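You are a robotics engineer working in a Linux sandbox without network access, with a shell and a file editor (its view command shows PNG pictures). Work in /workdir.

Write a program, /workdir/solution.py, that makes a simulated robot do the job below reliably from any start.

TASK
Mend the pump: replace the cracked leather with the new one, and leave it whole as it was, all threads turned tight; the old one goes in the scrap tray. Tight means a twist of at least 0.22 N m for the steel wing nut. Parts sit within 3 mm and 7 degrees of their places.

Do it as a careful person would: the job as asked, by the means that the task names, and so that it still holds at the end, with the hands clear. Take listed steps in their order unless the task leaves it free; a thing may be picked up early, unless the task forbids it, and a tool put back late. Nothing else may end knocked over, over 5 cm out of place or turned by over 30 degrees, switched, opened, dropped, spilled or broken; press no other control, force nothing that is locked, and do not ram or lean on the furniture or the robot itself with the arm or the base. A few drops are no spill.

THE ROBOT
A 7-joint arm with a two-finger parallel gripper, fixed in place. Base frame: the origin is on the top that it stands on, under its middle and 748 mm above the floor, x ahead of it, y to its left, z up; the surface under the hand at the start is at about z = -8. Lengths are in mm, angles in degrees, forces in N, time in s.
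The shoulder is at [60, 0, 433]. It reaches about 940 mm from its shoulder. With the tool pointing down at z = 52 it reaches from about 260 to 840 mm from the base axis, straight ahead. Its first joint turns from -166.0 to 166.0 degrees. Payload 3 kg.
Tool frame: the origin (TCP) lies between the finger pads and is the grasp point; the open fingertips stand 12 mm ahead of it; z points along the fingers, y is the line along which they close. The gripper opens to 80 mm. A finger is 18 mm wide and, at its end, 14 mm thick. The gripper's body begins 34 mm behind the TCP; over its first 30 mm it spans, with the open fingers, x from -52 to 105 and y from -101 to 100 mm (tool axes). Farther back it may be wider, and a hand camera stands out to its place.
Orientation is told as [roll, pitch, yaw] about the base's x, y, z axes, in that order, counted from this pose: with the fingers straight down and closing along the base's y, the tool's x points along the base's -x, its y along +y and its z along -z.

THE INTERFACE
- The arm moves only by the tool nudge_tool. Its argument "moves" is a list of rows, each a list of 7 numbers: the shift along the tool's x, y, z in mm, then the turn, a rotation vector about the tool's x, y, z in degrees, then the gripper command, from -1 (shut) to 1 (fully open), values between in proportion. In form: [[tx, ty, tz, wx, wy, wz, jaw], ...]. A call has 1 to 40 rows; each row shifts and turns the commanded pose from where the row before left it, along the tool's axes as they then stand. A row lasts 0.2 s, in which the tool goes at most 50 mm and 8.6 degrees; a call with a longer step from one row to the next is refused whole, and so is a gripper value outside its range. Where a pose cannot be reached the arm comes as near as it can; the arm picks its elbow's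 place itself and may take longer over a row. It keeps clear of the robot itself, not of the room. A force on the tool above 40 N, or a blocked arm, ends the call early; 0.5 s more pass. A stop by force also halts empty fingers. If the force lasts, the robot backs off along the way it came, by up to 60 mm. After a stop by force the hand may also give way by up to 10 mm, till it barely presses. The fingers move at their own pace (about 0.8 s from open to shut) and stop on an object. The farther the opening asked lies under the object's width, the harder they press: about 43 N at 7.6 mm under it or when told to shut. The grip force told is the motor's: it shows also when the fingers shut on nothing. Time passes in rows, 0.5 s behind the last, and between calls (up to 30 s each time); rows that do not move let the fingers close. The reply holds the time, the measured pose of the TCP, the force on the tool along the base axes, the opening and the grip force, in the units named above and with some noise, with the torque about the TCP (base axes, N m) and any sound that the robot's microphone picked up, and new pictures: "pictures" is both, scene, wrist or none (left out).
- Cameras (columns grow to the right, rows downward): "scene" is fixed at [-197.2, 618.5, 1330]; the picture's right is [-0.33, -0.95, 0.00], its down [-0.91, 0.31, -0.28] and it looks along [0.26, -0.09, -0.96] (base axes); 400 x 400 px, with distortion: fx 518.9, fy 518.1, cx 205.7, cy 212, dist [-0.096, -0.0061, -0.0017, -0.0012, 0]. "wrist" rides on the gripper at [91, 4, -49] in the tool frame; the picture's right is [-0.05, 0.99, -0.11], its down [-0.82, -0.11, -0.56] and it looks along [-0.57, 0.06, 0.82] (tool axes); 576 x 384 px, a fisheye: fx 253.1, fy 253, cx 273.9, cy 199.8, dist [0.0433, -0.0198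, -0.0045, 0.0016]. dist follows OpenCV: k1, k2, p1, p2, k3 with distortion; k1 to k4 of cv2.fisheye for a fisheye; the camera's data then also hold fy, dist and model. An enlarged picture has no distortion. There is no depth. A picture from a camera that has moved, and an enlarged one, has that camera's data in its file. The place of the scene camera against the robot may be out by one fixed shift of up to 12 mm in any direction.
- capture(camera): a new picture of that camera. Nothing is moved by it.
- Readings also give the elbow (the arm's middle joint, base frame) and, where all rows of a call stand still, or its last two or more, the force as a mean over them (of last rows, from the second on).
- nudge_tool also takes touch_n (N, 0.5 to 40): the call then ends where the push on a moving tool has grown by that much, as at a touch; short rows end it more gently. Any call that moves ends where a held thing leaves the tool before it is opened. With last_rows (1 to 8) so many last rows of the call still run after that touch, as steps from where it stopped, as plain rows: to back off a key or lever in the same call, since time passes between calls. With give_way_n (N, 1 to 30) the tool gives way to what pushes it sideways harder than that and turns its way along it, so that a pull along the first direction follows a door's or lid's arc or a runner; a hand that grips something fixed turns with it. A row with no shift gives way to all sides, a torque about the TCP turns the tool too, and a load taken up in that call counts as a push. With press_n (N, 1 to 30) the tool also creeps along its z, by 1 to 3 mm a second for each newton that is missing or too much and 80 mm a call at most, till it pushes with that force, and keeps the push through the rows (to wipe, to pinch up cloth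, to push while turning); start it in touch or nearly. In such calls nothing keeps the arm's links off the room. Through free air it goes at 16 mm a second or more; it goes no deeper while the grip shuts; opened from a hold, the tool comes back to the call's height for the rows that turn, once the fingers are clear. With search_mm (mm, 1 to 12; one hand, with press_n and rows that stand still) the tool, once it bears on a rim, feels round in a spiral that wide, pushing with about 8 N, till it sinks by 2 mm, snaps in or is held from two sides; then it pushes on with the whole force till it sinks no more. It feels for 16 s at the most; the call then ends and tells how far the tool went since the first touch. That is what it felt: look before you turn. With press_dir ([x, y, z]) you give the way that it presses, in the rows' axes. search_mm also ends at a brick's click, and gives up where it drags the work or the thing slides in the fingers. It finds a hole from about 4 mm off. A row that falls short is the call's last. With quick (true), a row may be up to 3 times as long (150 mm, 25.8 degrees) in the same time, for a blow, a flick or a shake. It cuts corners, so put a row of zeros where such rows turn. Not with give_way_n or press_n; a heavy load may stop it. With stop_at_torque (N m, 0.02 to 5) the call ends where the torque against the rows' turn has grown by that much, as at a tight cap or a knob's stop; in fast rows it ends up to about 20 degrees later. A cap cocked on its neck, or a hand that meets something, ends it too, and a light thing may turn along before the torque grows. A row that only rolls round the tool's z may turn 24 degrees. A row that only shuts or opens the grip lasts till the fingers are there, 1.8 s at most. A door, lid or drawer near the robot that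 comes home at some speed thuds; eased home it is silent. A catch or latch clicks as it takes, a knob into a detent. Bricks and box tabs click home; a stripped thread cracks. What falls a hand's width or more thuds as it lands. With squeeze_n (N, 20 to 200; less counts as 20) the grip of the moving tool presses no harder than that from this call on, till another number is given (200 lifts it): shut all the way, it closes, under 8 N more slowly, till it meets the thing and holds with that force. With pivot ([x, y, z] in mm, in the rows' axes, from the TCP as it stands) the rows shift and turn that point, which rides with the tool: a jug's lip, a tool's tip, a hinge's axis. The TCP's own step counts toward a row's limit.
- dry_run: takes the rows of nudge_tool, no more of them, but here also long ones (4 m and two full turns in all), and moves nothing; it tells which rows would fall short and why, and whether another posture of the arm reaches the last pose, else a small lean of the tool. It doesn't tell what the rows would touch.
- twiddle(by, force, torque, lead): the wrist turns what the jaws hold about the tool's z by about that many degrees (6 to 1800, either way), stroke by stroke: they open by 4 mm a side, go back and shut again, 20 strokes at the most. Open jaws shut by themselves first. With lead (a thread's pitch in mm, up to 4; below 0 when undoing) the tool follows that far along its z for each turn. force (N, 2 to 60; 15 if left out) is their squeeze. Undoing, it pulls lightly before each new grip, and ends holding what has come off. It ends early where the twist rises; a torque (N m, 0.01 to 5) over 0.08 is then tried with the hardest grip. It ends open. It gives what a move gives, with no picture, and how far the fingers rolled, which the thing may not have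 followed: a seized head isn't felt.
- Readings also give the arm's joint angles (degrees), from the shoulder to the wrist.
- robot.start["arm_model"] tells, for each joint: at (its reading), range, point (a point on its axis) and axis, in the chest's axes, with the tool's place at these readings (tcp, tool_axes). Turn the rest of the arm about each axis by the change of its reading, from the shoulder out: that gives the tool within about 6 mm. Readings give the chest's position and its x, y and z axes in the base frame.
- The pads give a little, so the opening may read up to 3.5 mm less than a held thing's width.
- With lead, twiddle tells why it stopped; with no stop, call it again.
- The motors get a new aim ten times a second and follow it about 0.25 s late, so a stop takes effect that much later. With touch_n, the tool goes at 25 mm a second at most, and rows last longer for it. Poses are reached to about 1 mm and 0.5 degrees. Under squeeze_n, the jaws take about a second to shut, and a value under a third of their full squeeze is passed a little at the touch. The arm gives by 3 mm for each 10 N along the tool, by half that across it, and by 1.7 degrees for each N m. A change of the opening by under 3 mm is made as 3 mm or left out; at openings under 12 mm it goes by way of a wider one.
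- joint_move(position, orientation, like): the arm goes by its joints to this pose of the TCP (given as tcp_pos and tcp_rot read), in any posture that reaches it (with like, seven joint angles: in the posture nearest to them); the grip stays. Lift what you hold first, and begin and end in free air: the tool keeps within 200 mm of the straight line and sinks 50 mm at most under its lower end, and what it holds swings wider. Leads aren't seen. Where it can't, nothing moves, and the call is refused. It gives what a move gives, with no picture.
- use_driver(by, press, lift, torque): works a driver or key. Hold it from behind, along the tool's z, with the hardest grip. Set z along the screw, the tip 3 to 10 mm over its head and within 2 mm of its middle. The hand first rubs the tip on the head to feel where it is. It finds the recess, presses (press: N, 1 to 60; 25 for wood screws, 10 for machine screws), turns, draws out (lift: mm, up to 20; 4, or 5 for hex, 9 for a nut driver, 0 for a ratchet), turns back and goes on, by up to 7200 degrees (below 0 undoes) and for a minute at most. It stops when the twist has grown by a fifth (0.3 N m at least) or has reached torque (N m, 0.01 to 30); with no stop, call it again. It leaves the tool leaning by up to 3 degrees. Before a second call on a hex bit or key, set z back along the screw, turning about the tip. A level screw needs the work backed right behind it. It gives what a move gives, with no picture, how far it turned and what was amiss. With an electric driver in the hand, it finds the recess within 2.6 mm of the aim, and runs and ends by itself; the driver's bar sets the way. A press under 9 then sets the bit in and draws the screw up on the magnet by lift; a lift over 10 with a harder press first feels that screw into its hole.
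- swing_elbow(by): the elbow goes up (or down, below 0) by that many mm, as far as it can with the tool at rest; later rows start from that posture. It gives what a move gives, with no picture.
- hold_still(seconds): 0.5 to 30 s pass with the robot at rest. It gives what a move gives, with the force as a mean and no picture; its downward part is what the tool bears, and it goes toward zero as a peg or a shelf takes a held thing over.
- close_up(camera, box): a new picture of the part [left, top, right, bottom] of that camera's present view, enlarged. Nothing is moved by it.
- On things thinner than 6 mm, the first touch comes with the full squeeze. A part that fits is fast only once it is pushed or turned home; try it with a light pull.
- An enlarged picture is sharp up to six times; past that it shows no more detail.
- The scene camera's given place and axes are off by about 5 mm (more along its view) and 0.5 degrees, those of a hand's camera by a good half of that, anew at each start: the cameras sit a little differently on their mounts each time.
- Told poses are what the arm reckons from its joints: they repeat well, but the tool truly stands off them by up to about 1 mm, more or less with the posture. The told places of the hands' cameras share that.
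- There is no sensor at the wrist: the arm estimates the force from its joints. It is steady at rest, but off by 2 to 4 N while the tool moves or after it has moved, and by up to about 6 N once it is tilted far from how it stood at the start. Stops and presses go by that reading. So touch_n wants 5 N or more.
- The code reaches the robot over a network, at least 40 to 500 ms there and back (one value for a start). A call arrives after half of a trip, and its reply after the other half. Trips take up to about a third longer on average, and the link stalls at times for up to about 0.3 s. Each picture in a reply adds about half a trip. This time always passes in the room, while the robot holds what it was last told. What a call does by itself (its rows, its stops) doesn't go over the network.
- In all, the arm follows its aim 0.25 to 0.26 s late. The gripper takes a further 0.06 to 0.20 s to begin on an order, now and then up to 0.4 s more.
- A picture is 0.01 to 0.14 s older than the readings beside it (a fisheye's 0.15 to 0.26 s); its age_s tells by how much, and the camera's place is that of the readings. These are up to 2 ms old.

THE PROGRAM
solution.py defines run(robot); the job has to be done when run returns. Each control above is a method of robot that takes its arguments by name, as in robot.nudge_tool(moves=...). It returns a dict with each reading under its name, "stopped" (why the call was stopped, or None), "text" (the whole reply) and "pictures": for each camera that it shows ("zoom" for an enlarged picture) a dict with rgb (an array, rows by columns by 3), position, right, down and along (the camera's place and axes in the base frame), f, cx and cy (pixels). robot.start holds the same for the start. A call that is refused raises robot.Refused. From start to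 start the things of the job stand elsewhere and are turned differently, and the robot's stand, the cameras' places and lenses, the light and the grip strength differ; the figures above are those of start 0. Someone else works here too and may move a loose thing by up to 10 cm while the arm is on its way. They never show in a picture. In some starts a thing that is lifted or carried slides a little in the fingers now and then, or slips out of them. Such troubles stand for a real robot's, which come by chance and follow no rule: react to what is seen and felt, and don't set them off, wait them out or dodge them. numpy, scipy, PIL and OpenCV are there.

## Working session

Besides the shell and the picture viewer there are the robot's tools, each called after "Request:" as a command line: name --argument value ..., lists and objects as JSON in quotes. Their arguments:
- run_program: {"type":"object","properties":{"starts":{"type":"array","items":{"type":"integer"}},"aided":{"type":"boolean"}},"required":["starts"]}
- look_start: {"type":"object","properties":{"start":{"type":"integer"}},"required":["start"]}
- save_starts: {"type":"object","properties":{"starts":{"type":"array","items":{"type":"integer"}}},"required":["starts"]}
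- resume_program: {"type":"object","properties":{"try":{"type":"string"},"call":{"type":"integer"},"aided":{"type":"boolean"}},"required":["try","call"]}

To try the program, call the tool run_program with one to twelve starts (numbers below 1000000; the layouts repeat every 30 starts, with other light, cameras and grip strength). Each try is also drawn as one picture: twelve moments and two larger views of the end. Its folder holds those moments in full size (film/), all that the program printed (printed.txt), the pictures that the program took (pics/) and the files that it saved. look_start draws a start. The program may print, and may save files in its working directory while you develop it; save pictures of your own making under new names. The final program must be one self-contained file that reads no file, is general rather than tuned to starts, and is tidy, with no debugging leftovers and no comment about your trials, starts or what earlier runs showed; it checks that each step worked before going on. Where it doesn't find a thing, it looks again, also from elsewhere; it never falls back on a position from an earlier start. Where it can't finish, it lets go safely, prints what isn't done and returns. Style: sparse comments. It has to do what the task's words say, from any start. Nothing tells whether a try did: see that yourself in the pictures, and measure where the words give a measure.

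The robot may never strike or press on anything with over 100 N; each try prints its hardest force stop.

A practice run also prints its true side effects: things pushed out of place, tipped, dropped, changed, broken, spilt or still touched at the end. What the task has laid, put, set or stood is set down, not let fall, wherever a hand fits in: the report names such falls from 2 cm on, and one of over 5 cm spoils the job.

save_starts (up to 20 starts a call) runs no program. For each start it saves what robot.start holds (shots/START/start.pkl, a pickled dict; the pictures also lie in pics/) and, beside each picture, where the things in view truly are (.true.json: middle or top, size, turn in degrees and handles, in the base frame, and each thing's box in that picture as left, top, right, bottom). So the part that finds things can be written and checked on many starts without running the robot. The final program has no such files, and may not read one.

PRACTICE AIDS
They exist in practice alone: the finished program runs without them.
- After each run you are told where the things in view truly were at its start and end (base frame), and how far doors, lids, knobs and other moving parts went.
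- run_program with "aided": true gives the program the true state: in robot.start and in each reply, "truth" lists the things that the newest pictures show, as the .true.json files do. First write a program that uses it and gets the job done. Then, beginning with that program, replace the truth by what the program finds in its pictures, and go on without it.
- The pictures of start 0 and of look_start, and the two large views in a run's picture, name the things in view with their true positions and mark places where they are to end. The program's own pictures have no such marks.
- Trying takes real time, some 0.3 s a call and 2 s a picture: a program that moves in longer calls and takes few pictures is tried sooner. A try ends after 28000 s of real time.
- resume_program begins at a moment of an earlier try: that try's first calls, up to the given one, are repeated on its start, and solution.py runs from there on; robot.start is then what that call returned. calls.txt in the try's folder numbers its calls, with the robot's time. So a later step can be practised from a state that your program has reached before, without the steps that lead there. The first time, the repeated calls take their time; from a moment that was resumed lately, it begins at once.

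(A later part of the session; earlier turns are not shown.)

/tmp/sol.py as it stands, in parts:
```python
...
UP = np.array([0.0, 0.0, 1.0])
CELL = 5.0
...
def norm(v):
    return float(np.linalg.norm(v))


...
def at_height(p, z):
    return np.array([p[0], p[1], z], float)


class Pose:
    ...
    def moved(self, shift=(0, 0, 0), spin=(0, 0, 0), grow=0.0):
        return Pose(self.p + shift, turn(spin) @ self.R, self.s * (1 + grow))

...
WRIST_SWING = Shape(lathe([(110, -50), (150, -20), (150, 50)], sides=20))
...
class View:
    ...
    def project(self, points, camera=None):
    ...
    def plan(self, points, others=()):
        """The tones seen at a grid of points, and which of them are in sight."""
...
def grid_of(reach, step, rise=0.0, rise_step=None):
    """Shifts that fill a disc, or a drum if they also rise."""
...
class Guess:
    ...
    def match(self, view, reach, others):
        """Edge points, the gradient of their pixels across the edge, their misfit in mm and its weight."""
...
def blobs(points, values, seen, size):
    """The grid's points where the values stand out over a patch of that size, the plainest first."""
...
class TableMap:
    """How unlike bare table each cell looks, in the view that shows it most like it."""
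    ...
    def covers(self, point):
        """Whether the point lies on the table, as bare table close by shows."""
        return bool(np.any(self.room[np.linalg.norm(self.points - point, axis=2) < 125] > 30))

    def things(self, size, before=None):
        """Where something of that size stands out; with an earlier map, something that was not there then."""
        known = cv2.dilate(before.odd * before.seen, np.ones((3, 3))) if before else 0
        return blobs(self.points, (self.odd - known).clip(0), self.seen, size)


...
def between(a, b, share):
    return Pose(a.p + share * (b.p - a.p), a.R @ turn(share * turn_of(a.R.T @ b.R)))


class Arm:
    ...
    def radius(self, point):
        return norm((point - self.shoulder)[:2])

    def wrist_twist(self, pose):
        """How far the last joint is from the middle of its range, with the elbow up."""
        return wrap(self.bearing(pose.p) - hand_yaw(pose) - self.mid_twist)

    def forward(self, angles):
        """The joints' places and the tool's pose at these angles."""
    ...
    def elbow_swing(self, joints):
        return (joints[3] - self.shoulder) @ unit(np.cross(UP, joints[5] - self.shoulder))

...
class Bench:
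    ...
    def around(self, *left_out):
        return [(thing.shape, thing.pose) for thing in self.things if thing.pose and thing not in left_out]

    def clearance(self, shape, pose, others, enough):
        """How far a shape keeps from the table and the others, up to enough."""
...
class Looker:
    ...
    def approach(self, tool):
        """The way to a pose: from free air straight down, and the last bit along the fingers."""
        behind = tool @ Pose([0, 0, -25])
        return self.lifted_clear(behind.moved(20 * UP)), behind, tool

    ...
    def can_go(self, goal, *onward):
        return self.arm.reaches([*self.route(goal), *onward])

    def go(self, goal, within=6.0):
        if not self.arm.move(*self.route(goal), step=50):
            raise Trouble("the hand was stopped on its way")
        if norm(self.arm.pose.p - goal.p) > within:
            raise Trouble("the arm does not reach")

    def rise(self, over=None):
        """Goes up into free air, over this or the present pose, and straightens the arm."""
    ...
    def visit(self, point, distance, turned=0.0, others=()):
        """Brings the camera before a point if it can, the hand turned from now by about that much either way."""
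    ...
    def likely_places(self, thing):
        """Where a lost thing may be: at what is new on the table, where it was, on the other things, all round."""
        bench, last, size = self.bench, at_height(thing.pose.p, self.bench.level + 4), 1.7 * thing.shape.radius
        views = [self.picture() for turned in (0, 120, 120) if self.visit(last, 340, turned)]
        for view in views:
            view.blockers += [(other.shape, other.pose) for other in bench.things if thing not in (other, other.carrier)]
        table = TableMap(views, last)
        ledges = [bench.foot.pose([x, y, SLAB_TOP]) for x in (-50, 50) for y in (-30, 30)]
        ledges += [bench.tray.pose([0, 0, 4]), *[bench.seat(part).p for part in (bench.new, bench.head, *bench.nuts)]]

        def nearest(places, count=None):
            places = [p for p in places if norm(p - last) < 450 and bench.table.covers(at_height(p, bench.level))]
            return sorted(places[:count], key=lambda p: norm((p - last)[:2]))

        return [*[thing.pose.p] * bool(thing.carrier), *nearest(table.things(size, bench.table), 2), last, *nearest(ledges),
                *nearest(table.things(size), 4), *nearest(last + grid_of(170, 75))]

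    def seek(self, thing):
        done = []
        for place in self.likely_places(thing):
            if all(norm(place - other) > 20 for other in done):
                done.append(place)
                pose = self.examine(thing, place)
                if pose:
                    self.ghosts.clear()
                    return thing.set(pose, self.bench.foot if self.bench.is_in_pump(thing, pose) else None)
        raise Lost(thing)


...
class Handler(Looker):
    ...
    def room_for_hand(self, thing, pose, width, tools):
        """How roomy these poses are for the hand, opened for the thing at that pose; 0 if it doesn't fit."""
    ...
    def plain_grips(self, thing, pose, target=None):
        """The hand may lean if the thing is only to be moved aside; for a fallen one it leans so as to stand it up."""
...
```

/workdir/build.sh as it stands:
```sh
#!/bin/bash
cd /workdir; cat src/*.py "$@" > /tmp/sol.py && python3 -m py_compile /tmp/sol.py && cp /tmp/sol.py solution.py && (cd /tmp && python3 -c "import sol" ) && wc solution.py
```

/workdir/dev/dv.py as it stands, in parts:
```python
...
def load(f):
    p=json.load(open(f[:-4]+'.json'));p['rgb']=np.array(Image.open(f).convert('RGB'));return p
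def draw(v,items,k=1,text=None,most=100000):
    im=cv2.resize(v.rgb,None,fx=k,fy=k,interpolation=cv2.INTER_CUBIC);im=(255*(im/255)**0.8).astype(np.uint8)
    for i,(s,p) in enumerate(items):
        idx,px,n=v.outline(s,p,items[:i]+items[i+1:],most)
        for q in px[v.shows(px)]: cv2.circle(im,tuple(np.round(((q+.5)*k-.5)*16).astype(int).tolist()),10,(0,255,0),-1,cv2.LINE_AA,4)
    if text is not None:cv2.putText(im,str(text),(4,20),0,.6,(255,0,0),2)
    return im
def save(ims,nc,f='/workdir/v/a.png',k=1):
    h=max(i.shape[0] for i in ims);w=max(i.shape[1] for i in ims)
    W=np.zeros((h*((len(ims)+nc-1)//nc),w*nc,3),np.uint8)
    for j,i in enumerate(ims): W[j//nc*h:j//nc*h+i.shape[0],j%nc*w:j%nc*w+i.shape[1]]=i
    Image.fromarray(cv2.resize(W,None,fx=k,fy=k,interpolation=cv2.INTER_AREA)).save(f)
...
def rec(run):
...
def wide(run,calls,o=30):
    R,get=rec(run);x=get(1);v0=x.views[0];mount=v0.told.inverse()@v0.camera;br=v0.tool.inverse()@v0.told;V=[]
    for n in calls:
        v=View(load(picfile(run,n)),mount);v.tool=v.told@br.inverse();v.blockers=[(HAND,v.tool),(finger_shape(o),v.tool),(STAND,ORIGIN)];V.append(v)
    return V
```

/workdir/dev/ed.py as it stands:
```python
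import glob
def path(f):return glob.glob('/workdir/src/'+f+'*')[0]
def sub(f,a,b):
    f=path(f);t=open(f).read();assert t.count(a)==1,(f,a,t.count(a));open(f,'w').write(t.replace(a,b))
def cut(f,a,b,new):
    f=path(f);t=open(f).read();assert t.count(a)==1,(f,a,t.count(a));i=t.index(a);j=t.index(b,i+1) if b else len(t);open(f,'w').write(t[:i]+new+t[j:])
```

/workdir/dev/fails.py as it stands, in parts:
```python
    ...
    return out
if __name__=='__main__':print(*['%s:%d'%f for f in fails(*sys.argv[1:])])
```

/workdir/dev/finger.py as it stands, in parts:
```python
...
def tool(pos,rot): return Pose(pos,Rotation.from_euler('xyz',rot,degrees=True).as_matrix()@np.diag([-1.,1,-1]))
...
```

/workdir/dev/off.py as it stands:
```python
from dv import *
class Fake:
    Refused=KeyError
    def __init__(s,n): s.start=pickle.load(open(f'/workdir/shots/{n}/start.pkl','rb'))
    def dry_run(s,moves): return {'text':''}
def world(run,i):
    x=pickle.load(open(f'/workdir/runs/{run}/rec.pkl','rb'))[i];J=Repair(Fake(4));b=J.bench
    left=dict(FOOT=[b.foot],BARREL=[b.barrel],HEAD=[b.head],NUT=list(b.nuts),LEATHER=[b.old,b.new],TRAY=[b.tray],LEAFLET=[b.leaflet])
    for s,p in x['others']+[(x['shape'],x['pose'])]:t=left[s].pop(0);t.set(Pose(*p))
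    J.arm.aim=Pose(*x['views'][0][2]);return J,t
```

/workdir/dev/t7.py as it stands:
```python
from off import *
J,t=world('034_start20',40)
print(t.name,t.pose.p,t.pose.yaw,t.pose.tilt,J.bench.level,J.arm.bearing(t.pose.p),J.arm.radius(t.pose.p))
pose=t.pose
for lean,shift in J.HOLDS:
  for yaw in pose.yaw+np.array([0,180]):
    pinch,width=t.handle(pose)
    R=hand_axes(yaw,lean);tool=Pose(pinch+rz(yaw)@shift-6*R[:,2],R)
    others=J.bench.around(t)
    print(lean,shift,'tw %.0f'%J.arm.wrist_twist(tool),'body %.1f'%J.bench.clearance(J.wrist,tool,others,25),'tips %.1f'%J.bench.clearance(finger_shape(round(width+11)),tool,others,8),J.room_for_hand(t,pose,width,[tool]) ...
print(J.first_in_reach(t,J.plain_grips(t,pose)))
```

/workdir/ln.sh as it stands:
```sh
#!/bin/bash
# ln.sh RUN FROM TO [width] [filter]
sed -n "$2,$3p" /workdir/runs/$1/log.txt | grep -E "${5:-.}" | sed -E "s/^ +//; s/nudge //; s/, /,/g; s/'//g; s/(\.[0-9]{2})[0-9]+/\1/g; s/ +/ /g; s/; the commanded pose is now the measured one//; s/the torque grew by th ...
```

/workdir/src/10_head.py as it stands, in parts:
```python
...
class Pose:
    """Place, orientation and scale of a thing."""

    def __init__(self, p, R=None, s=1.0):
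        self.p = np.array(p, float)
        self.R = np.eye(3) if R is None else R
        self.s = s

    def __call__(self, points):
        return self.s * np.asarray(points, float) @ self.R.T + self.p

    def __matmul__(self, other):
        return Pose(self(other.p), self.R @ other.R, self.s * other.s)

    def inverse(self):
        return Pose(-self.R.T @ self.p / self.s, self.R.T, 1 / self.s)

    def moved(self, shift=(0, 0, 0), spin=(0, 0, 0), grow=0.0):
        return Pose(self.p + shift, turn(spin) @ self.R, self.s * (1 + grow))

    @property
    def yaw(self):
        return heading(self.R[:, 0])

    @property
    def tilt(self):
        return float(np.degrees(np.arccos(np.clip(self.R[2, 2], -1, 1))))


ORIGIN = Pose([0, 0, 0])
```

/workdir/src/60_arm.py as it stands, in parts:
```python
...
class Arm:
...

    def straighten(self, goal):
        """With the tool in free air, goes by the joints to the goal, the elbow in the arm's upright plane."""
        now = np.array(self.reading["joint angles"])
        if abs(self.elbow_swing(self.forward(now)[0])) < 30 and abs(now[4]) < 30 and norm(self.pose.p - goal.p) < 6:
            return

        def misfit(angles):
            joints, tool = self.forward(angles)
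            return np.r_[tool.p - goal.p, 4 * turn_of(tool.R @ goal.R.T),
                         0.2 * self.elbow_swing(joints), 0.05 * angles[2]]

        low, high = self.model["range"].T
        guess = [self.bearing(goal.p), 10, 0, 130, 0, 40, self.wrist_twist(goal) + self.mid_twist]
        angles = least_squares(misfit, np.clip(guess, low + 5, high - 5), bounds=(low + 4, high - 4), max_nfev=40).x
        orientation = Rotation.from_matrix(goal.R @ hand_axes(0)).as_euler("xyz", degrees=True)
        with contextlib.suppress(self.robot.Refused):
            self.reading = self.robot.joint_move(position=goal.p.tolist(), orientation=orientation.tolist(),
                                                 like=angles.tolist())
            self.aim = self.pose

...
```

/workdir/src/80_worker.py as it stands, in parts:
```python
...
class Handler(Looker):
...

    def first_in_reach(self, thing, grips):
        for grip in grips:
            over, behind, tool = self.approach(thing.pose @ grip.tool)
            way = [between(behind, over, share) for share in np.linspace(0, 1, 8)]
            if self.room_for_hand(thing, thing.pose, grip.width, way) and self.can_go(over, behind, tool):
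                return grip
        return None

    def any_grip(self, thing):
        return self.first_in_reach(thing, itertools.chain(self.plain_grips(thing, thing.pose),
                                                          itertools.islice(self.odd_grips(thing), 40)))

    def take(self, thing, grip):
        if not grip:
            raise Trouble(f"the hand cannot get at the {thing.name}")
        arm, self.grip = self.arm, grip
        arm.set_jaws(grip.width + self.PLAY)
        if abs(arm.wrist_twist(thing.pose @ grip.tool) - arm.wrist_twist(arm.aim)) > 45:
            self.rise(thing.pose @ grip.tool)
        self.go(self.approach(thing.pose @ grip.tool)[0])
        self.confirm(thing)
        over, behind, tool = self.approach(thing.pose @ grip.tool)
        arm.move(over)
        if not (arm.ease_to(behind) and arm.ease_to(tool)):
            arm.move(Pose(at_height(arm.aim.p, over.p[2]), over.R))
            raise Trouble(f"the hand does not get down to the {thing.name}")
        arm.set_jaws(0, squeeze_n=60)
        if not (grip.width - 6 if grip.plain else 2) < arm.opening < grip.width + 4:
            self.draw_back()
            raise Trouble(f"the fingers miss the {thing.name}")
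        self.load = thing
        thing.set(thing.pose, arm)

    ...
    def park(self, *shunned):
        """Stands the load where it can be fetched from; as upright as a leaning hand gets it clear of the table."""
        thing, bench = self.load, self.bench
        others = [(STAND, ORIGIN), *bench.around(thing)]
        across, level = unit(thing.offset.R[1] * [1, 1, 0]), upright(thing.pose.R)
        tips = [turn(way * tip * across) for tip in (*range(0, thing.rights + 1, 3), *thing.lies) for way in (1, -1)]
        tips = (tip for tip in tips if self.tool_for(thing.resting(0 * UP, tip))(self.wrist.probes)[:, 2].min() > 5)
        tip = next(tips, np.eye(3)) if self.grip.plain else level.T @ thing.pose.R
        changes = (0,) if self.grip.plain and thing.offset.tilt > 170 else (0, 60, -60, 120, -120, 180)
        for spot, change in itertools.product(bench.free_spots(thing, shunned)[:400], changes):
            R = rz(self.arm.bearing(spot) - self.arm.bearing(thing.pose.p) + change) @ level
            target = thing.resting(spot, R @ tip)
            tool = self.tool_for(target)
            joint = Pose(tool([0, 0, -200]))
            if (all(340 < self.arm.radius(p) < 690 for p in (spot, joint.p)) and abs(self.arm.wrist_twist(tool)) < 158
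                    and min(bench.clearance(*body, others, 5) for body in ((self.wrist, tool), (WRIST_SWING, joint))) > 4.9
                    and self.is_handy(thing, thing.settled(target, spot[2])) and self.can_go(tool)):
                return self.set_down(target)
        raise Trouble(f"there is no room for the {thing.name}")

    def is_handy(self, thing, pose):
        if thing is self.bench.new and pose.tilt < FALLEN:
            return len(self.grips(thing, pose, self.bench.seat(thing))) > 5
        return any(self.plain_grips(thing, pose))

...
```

```bash
cd /workdir/dev && cat >> t7.py <<'E'
for o in J.bench.things:
    if o.pose: print(o.name,o.pose.p,'%.0f'%o.pose.yaw)
g=next(J.plain_grips(t,pose));over,behind,tool=J.approach(pose@g.tool)
print(over.p,behind.p,tool.p)
for s in np.linspace(0,1,8):
    w=between(behind,over,s);print(w.p,[ (o.name,round(J.bench.clearance(J.wrist,w,[(o.shape,o.pose)],25),1)) for o in J.bench.things if o.pose and o is not t and J.bench.clearance(J.wrist,w,[(o.shape,o.pose)],25)<25])
E
python3 t7.py | tail -19
```

```text
None
pump's foot [227.84 446.96  -2.39] -125
barrel [227.84 446.96  44.91] -125
pump's head [227.86 446.96 115.86] -125
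first wing nut [263.39 498.2  142.08] -125
second wing nut [120.98 579.83  -2.39] 131
cracked leather [227.84 446.96  40.61] -125
new leather [ -9.84 243.29   6.59] -125
scrap tray [390.01 610.62  -2.39] 55
leaflet [406.63 295.89  -2.41] -131
[120.98 579.83 127.21] [120.98 579.83  37.21] [120.98 579.83  12.21]
[120.98 579.83  37.21] [('barrel', np.float64(16.8)), ("pump's head", np.float64(3.7))]
[120.98 579.83  50.07] [('barrel', np.float64(16.8)), ("pump's head", np.float64(3.7))]
[120.98 579.83  62.93] [('barrel', np.float64(17.5)), ("pump's head", np.float64(-1.4))]
[120.98 579.83  75.78] [('barrel', np.float64(23.1)), ("pump's head", np.float64(-2.0))]
[120.98 579.83  88.64] [("pump's head", np.float64(-1.9))]
[120.98 579.83 101.5 ] [("pump's head", np.float64(3.1))]
[120.98 579.83 114.35] [("pump's head", np.float64(11.4))]
[120.98 579.83 127.21] [("pump's head", np.float64(18.0))]
```

```bash
cd /workdir/dev && python3 - <<'E'
from ed import *
cut('80','    def first_in_reach(self, thing, grips):','    def any_grip','''    def way_is_free(self, thing, pose, grip):
        over, behind, _ = self.approach(pose @ grip.tool)
        return self.room_for_hand(thing, pose, grip.width, [between(behind, over, i / 7) for i in range(8)])

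    def first_in_reach(self, thing, grips):
        """The first of the grips that the arm can get to; the hand is left turned for it."""
        arm = self.arm
        for grip in grips:
            if self.way_is_free(thing, thing.pose, grip):
                tool = thing.pose @ grip.tool
                if abs(arm.wrist_twist(tool) - arm.wrist_twist(arm.aim)) > 45 or not arm.is_straight:
                    self.rise(tool)
                if self.can_go(*self.approach(tool)):
                    return grip
        return None

''')
sub('80','''        if abs(arm.wrist_twist(thing.pose @ grip.tool) - arm.wrist_twist(arm.aim)) > 45:
            self.rise(thing.pose @ grip.tool)
        self.go(self.approach''','''        self.go(self.approach''')
sub('60','''    def straighten(self, goal):
        """With the tool in free air, goes by the joints to the goal, the elbow in the arm's upright plane."""
        now = np.array(self.reading["joint angles"])
        if abs(self.elbow_swing(self.forward(now)[0])) < 30 and abs(now[4]) < 30 and norm(self.pose.p - goal.p) < 6:
''','''    @property
    def is_straight(self):
        angles = np.array(self.reading["joint angles"])
        return abs(self.elbow_swing(self.forward(angles)[0])) < 30 and abs(angles[4]) < 30

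    def straighten(self, goal):
        """With the tool in free air, goes by the joints to the goal, the elbow in the arm's upright plane."""
        if self.is_straight and norm(self.pose.p - goal.p) < 6:
''')
sub('80','''        return any(self.plain_grips(thing, pose))''','''        return any(self.way_is_free(thing, pose, grip) for grip in self.plain_grips(thing, pose))''')
sub('80','''            if (all(340 < self.arm.radius(p) < 690 for p in (spot, joint.p)) and abs(self.arm.wrist_twist(tool)) < 158
                    and min(bench.clearance(*body, others, 5) for body in ((self.wrist, tool), (WRIST_SWING, joint))) > 4.9
''','''            bodies = [(WRIST_SWING, joint), *[(self.wrist, tool.moved(z * UP)) for z in range(0, 160, 15)]]
            if (all(340 < self.arm.radius(p) < 690 for p in (spot, joint.p)) and abs(self.arm.wrist_twist(tool)) < 158
                    and all(bench.clearance(*body, others, 9) > 8 for body in bodies)
''')
E
python3 t7.py | tail -3; cd ..; ./ln.sh 034_start15 1425 1475 150 'LOC|>|!!|capt'; grep -n capture runs/034_start15/calls.txt | tail -12 | cut -c1-80; cat dev/smoke.py
```

```text
[120.98 579.83 101.5 ] [("pump's head", np.float64(3.1))]
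[120.98 579.83 114.35] [("pump's head", np.float64(11.4))]
[120.98 579.83 127.21] [("pump's head", np.float64(18.0))]
LOC 184 NUT moved [ 0.1 -0.1 -0. ] [1015] sup 0.71 err [-0.6 -0.9 -0.1] yaw 0.5 tilt 0.0/0 cpu 0.1
> lift 8 15
!! DROP first wing nut row 6 of 11
> recover
> let_go -5.2
!! Lost the first wing nut is not where it should be
> recover
> rise
> seek first wing nut
> visit 340 0
> visit 340 120
> visit 340 120
> examine first wing nut
> visit 213.5 0
> visit 213.5 120
LOC 185 NUT moved [ 36.7 -22.5 -5.1] [1039,1042] sup 0.21 err [ 67.7 69.5 -137.2] yaw 75.2 tilt 0.0/0 cpu 1.5
LOC 186 NUT moved [ 22.1 -33.8 -4.1] [1039,1042] sup 0.20 err [ 46.1 78.1 -139. ] yaw -6.9 tilt 94.2/0 cpu 4.7
> examine first wing nut
> visit 213.5 0
> visit 213.5 120
LOC 187 NUT moved [-23.1 33.5 -2.8] [1045,1048] sup 0.19 err [ 137.9 85.5 -134.9] yaw -42.4 tilt 0.0/0 cpu 1.6
LOC 188 NUT moved [-40.5 -8.7 1.4] [1045,1048] sup 0.19 err [ 113.6 63.2 -131.9] yaw -7.5 tilt 86.2/0 cpu 4.9
> examine first wing nut
> visit 213.5 0
> visit 213.5 120
LOC 189 NUT moved [26.3 31.2 -7.4] [1051,1054] sup 0.15 err [ -62.9 -6.7 -139.5] yaw -86.3 tilt 0.0/0 cpu 0.2
LOC 190 NUT moved [ 4. -8.7 0. ] [1051,1054] sup 0.05 err [ -80. -25.6 -134.1] yaw -73.9 tilt 90.1/0 cpu 0.3
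> examine first wing nut
781:781 1190.3 s capture
784:784 1194.8 s capture
787:787 1202.1 s capture
896:896 1367.5 s capture
899:899 1371.9 s capture
902:902 1376.3 s capture
964:964 1463.5 s capture
967:967 1468.0 s capture
970:970 1472.5 s capture
1030:1030 1554.2 s capture
1033:1033 1558.6 s capture
1036:1036 1563.1 s capture
import sys,pickle,json,os,traceback
os.makedirs('/tmp/smoke',exist_ok=True);os.chdir('/tmp/smoke')
exec(compile(open('/workdir/solution.py').read(),'/workdir/solution.py','exec'))
class Fake:
    Refused=KeyError
    def __init__(s,n):
        s.start=pickle.load(open(f'/workdir/shots/{n}/start.pkl','rb'));s.pose=Arm(s).pose;s.o=80;s.br=s.pose.inverse()@View(s.start['pictures']['wrist']).told
    def dry_run(s,moves): return {'text':''}
    def rd(s):return dict(s.start,tcp_pos=s.pose.p.round(1).tolist(),tcp_rot=Rotation.from_matrix(s.pose.R@hand_axes(0)).as_euler('xyz',degrees=True).round(1).tolist(),opening=s.o,stopped=None,text='',pictures={})
    def nudge_tool(s,moves,**k):
        for r in moves:s.pose=s.pose@Pose(r[:3],turn(r[3:6]));s.o=max(J.grip.width if J.grip else 20,40*(r[6]+1))
        return s.rd()
    def hold_still(s,**k):return s.rd()
    def joint_move(s,**k):return s.rd()
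    def capture(s,camera,**k):
        c=s.pose@s.br;p=dict(s.start['pictures']['wrist'],position=c.p,right=c.R[:,0],down=c.R[:,1],along=c.R[:,2])
        return dict(pictures=dict(zoom=p,wrist=p,scene=s.start['pictures']['scene']))
    close_up=capture
n=4;T={t['name']:t for c in('scene','wrist') for t in json.load(open(f'/workdir/shots/{n}/pics/000_{c}.true.json'))['things']}
F=Fake(n)
if 'Spy' in globals():F=SPY=Spy(F)
J=Repair(F);b=J.bench;J.steps()
br=T['brass pump barrel'];f=T['hand pump foot'];s=f['size'][0]/180;z=f['foot_top_z'][0]
b.foot.set(Pose([*br['centre'][:2],z],rz(f['yaw']),s));P=b.foot.pose
def reset():
    for t,p in((b.new,[100,-250,0]),(b.head,[-20,-160,0]),(b.barrel,[-150,-160,0]),(b.nuts[0],[-20,-210,0]),(b.nuts[1],[-220,-110,0]),(b.tray,[-220,0,0]),(b.leaflet,[0,300,0])):t.set(P@Pose(p))
    b.old.set(b.seat(b.old),b.foot);J.load=None
b.table=TableMap([],P.p);b.table.room[:]=100;Looker.HINT=Looker.KNOWN=Looker.FOUND=Looker.SURE=-1;J.threads={t:7 for t in b.nuts};DROP_ONLY=['none']
for c in sys.argv[1:]:
    reset()
    try:print(c,'->',eval(c))
    except Trouble as e:print(c,'Trouble',e)
    except Exception:traceback.print_exc()
```

```bash
cd /workdir/dev && grep -n capture ../runs/034_start15/calls.txt | head -8; grep -n "DROP" ../runs/034_start22/log.txt | head; grep -n capture ../runs/034_start22/calls.txt | head -14; cat > t8.py <<'E'
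from dv import *
run='034_start15'
V=wide(run,[1030,1033,1036])
save([draw(v,[]) for v in V],2)
for v in V: print(v.project(np.array([-46,566,5.])))
E
python3 t8.py
```

```text
1:1 0.1 s capture
5:5 9.8 s capture
8:8 13.5 s capture
11:11 17.2 s capture
14:14 20.9 s capture
275:275 481.9 s capture
278:278 486.3 s capture
281:281 493.6 s capture
305:!! DROP first wing nut row 6 of 11
532:!! DROP first wing nut row 7 of 12
1:1 0.1 s capture
5:5 9.3 s capture
8:8 12.8 s capture
11:11 16.3 s capture
14:14 19.9 s capture
236:236 391.9 s capture
239:239 396.2 s capture
242:242 400.5 s capture
393:393 613.9 s capture
396:396 618.2 s capture
399:399 622.5 s capture
669:669 1181.7 s capture
672:672 1188.8 s capture
675:675 1193.3 s capture
[237.37 232.74]
[468.94  98.1 ]
[236.6  232.65]
```

View /workdir/v/a.png

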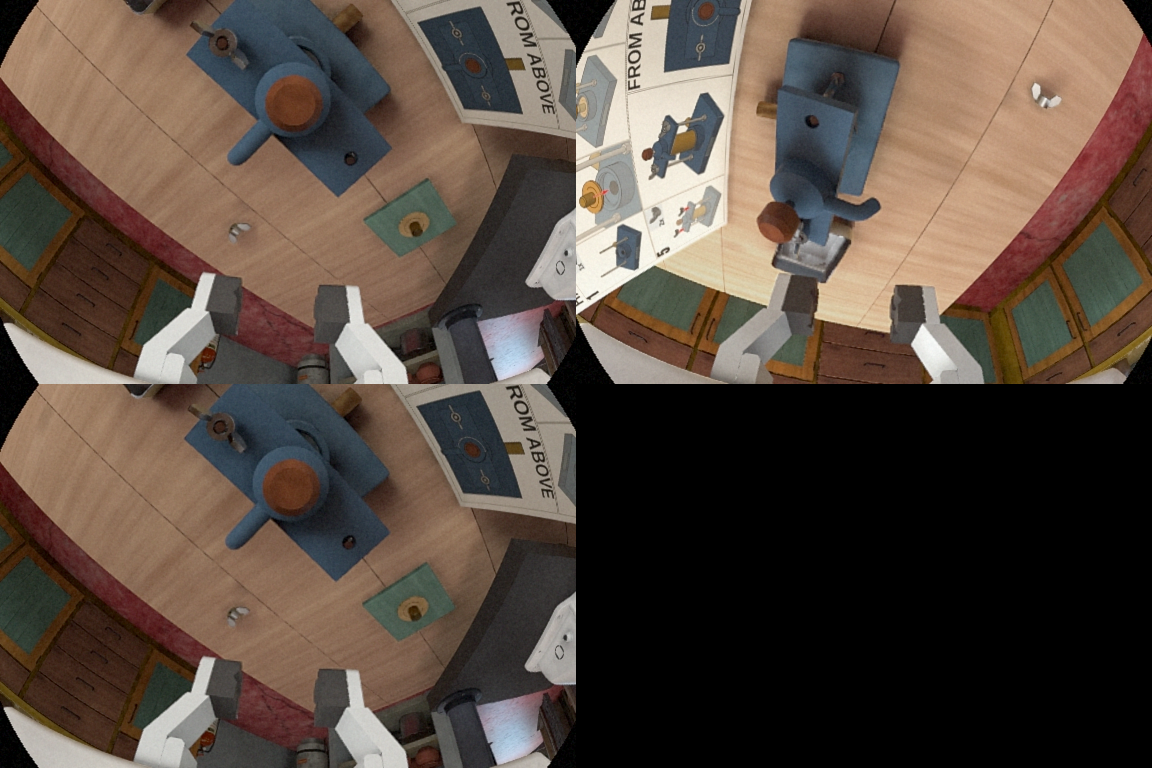

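```bash
cd /workdir/dev && cat > t8.py <<'E'
from dv import *
from off import world
for run,calls,i in(('034_start15',[1030,1033,1036],185),('034_start22',[393,396,399],None)):
    R,get=rec(run)
    if i is None:i=next(k for k,x in enumerate(R) if x['views'][0][0]['n']>calls[-1])
    J,t=world(run,i);b=J.bench
    tr=[q for x in R[i:i+30] for q in x['truth'] if 'wing nut' in q['name'] and q['centre'][2]<60][:1];print(tr)
    V=wide(run,calls);V0=wide(run,[5,8,11,14],40)
    T0=TableMap(V0,b.foot.pose.p)
    for v in V:v.blockers+=b.around(t)
    last=at_height(V[0].tool.p,b.level+4)
    T=TableMap(V,last)
    for nm,L in(('diff',T.things(40,T0)),('abs',T.things(40))):
        print(nm,[(tuple(p[:2].astype(int).tolist()),T0.covers(at_height(p,b.level))) for p in L[:14]])
        if tr:print('rank',np.argmin(np.linalg.norm(L[:,:2]-tr[0]['centre'][:2],axis=1)),np.min(np.linalg.norm(L[:,:2]-tr[0]['centre'][:2],axis=1)))
    known = cv2.dilate(T0.odd * T0.seen, np.ones((3, 3)))
    g=lambda a:np.repeat((a*600).clip(0,255).astype(np.uint8)[170:,:,None],3,2)
    ims=globals().setdefault('ims',[]);ims+=[g(T0.odd),g(T.odd),g((T.odd-known).clip(0)*T.seen)]
save(ims,3,k=1.4)
E
python3 t8.py
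```

```text
[{'name': 'steel wing nut', 'centre': [-46.0, 566.0, 3.0], 'size': [43.0, 18.0, 22.0], 'yaw': -47.0, 'tilt': 90, 'foot_top_z': [-12.0, 19.0]}]
diff [((410, 570), True), ((280, 610), True), ((-450, -460), False), ((-45, 565), True), ((50, 400), True), ((-430, -235), False), ((110, 395), True), ((-160, 630), True), ((-300, 180), True), ((-130, 655), True), ((-205, 595), True), ((590, 585), True), ((355, 680), True), ((-340, 525), True)]
rank 3 1.4142135623730951
abs [((-80, 285), True), ((-20, 345), True), ((40, 285), True), ((-25, 225), True), ((280, 610), True), ((410, 570), True), ((320, 660), True), ((-245, 565), True), ((-65, 720), True), ((-10, 770), True), ((105, 425), True), ((-145, 650), True), ((165, 375), True), ((115, 875), True)]
rank 14 1.4142135623730951
[]
diff [((60, 780), False), ((-70, 825), False), ((10, -300), True), ((35, -265), True), ((-65, 240), False), ((15, 235), True), ((-330, -760), False), ((-240, 295), False), ((-65, -655), True), ((-155, 265), False), ((120, -460), True), ((-165, -760), True), ((155, -385), True), ((570, 310), True)]
abs [((230, -90), True), ((290, -30), True), ((235, 25), True), ((180, -35), True), ((285, 485), True), ((630, 270), True), ((465, 645), True), ((400, 590), True), ((180, 390), True), ((350, 545), True), ((320, -565), True), ((460, -500), False), ((570, 310), True), ((105, 320), True)]
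```

View /workdir/v/a.png

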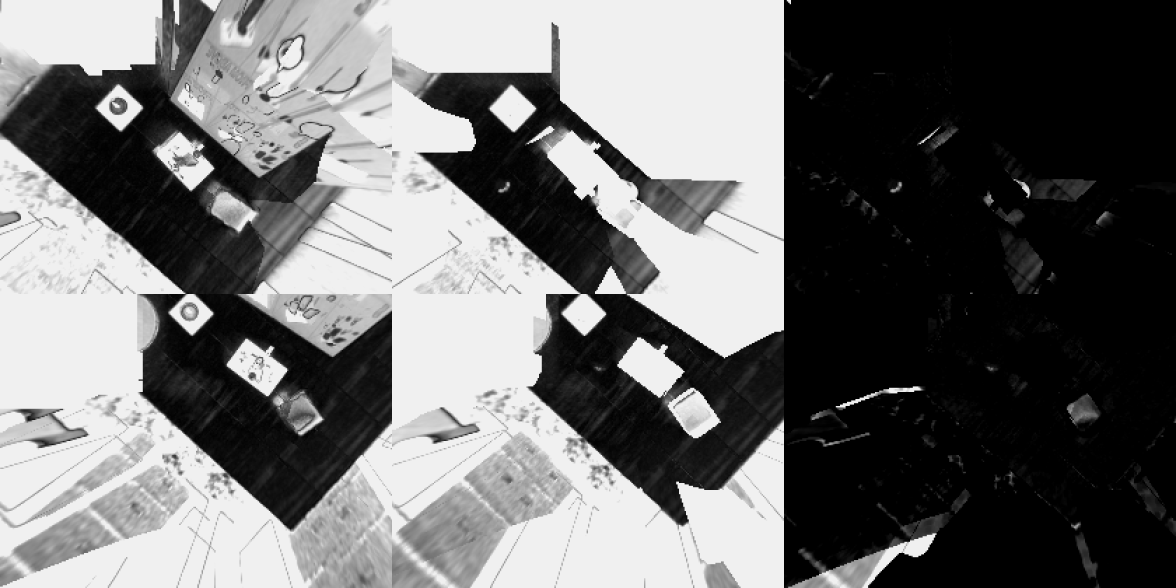

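```bash
cd /workdir/dev && ls ../runs/034_start15/pics | head -5; cat > mk9.py <<'E'
from dv import *
from off import world
import re
NM={'first wing nut':'wing nut','second wing nut':'wing nut',"pump's head":'pump head','barrel':'barrel','new leather':'leather','cracked leather':'leather'}
D=[]
for d in sorted(glob.glob('/workdir/runs/03[34]_start*')):
    run=os.path.basename(d)
    try:R,get=rec(run)
    except Exception:continue
    Ls=open(d+'/log.txt').read().split('\n')
    caps=[int(l.split()[0]) for l in open(d+'/calls.txt') if 'capture' in l]
    if any('REFUSED' in l for l in Ls):continue
    for k,l in enumerate(Ls):
        m=re.match(r' *> seek (.*)',l)
        if not m or m.group(1) not in NM:continue
        loc=next((x for x in Ls[k:] if 'LOC' in x),None)
        if not loc:continue
        i=int(loc.split()[1]);n=R[i]['views'][0][0]['n'];calls=[c for c in caps if n-25<c<n][-3:]
        J,t=world(run,i);oth=[p(s.middle) for s,p in J.bench.around(t) if s is t.shape]
        tr=[q for x in R[i:i+60] for q in x['truth'] if NM[m.group(1)] in q['name'] and all(norm(o-q['centre'])>25 for o in oth)][:1]
        if len(calls)==3 and tr:D.append(dict(run=run,line=k,name=m.group(1),i=i,calls=calls,first=caps[1:5],p=np.array(tr[0]['centre'])))
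pickle.dump(D,open('d9.pkl','wb'));print(len(D))
E
python3 mk9.py
cat > t9.py <<'E'
from dv import *
from off import world
def spread(values,seen,width):
    k=lambda a:cv2.GaussianBlur(a.astype(np.float32),(0,0),width/CELL)
    return k(values*seen)/(k(np.broadcast_to(seen,values.shape))+1e-3)
def new_things(self,views,size):
    least=np.full(self.room.shape,np.inf)
    for view in views:
        tones,seen=view.plan(self.points+size/5*UP)
        seen&=self.room>5
        ground=spread(tones,seen[...,None],0.6*size)
        odd=np.linalg.norm(tones-ground,axis=2)
        least[seen]=np.minimum(least,cv2.GaussianBlur((odd*seen).astype(np.float32),(0,0),size/4/CELL))[seen]
    seen=np.isfinite(least)
    return blobs(self.points,np.where(seen,least,0),seen,size)
if __name__=='__main__':
  out=[]
  for d in pickle.load(open('d9.pkl','rb')):
    J,t=world(d['run'],d['i']);b=J.bench
    V=wide(d['run'],d['calls']);T0=TableMap(wide(d['run'],d['first'],40),b.foot.pose.p)
    for v in V:v.blockers+=b.around(t)
    size=1.7*t.shape.radius;last=at_height(V[0].tool.p,b.level+4)
    T=TableMap(V,last)
    def rank(L):
        L=[p for p in L if norm(p-last)<450 and T0.covers(at_height(p,b.level))]
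        return next((k for k,p in enumerate(L) if norm((p-d['p'])[:2])<45),99)
    room=T0.room.flat[np.linalg.norm(T0.points-d['p'],axis=2).argmin()]
    out.append((d['name'][-4:],d['run'][2:].replace('_start','/'),int(room),rank(T.things(size,T0)),rank(new_things(T0,V,size))))
  for o in sorted(out):print(*o,end=' | ')
E
python3 t9.py
```

```text
000_scene.json
000_scene.png
000_wrist.json
000_wrist.png
001_scene.json
135
 nut 3/1 94 1 0 |  nut 3/11 146 0 0 |  nut 3/7 48 0 0 |  nut 3/7 70 0 0 |  nut 3/7 90 1 0 |  nut 3/7 104 1 1 |  nut 3/7 105 1 1 |  nut 3/7 110 1 1 |  nut 3/7 135 0 0 |  nut 3/8 0 99 99 |  nut 3/8 104 1 1 |  nut 3/8 105 0 0 |  nut 3/9 28 0 2 |  nut 3/9 43 0 0 |  nut 4/0 0 99 99 |  nut 4/0 25 0 0 |  nut 4/0 50 0 0 |  nut 4/0 50 0 0 |  nut 4/0 90 0 0 |  nut 4/0 90 0 0 |  nut 4/0 90 0 0 |  nut 4/13 0 99 20 |  nut 4/13 0 99 99 |  nut 4/13 28 0 0 |  nut 4/13 35 0 0 |  nut 4/13 42 1 0 |  nut 4/13 65 1 0 |  nut 4/13 68 0 0 |  nut 4/13 76 0 0 |  nut 4/13 76 0 0 |  nut 4/13 76 1 0 |  nut 4/13 82 0 0 |  nut 4/15 0 99 99 |  nut 4/15 0 99 99 |  nut 4/15 52 1 1 |  nut 4/15 62 0 0 |  nut 4/15 63 0 0 |  nut 4/15 94 1 0 |  nut 4/15 108 0 0 |  nut 4/15 121 2 2 |  nut 4/15 139 0 0 |  nut 4/15 150 1 2 |  nut 4/17 24 0 0 |  nut 4/17 35 0 0 |  nut 4/17 40 0 1 |  nut 4/17 95 0 0 |  nut 4/17 110 0 0 |  nut 4/17 110 0 0 |  nut 4/20 0 99 99 |  nut 4/20 0 99 99 |  nut 4/20 21 0 0 |  nut 4/20 64 1 0 |  nut 4/20 89 0 0 |  nut 4/22 129 2 0 |  nut 4/8 0 99 99 |  nut 4/8 0 99 99 |  nut 4/8 45 0 0 |  nut 4/8 81 0 0 |  nut 4/8 82 0 0 |  nut 4/8 90 0 0 |  nut 4/8 93 3 0 |  nut 4/8 100 0 0 |  nut 4/8 108 0 0 |  nut 4/8 158 0 0 | head 3/1 83 0 0 | head 3/1 108 0 0 | head 3/11 105 0 0 | head 3/2 105 0 0 | head 3/26 32 0 1 | head 3/26 130 0 0 | head 3/27 0 99 99 | head 3/27 5 99 99 | head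 3/27 91 0 0 | head 3/28 60 0 0 | head 3/28 70 0 0 | head 3/4 54 0 0 | head 3/4 141 0 0 | head 3/5 30 1 2 | head 3/5 61 0 0 | head 4/14 49 0 0 | head 4/14 59 0 0 | head 4/6 76 0 0 | head 4/6 125 0 0 | head 4/6 136 0 0 | head 4/9 54 0 0 | head 4/9 129 0 0 | rrel 3/1 20 0 0 | rrel 3/1 55 0 0 | rrel 3/1 87 0 0 | rrel 3/11 146 0 1 | rrel 3/11 165 1 0 | rrel 3/11 165 2 0 | rrel 3/2 50 0 0 | rrel 3/2 80 0 0 | rrel 3/26 46 0 2 | rrel 3/27 0 99 99 | rrel 3/27 100 0 0 | rrel 3/27 125 0 1 | rrel 3/28 76 0 0 | rrel 3/28 108 0 0 | rrel 3/28 108 0 0 | rrel 3/4 0 99 99 | rrel 3/4 132 0 0 | rrel 3/5 0 99 99 | rrel 3/5 90 1 0 | rrel 4/14 0 99 99 | rrel 4/14 38 0 0 | rrel 4/6 49 0 0 | rrel 4/6 53 0 0 | rrel 4/6 88 0 0 | rrel 4/9 32 0 0 | rrel 4/9 35 0 0 | rrel 4/9 75 0 0 | ther 3/1 0 6 99 | ther 3/1 28 0 0 | ther 3/1 64 0 0 | ther 3/26 0 99 99 | ther 3/26 68 0 1 | ther 3/28 0 99 99 | ther 3/28 38 0 0 | ther 3/28 59 0 0 | ther 3/28 65 0 1 | ther 3/28 122 0 1 | ther 3/4 0 99 36 | ther 3/4 74 0 0 | ther 3/5 35 0 0 | ther 3/5 40 0 0 | ther 3/5 70 0 14 | ther 3/5 79 0 0 | ther 3/5 80 0 0 | ther 4/6 0 99 11 | ther 4/6 76 6 1 | ther 4/9 0 3 99 | ther 4/9 0 99 99 | ther 4/9 0 99 99 | 
```

```bash
cd /workdir/dev && python3 - <<'E'
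from ed import *
sub('80','for turned in (0, 120, 120) if self.visit(last, 340, turned)]','for turned in (0, 150, 90) if self.visit(last, 340, turned)]')
cut('80','        def nearest(places, count=None):','    def seek','''        def nearest(places, count=None):
            places = [p for p in places if norm(p - last) < 450 and bench.table.covers(at_height(p, bench.level))]
            return sorted(places[:count], key=lambda p: norm((p - last)[:2]))

        news = table.things(size, bench.table)
        return [*[thing.pose.p] * bool(thing.carrier), *nearest(news, 2), last, *nearest(ledges), *nearest(news, 7),
                *nearest(table.things(size), 4), *nearest(last + grid_of(170, 75))]

''')
E
cd .. && ./build.sh dev/spy.py && python3 dev/smoke.py 'J.fetch(b.new)' 'J.take_off(b.head)' 'J.take_off(b.nuts[0])' 'J.seek(b.nuts[0])' 'J.scrap(b.old)' 2>&1 | tail; cp -r src /tmp/src_037
```

```text
 1737  9965 89082 solution.py
J.fetch(b.new) Trouble the hand finds no grip on the new leather
J.take_off(b.head) -> None
J.take_off(b.nuts[0]) -> None
J.seek(b.nuts[0]) -> None
J.scrap(b.old) -> None
```

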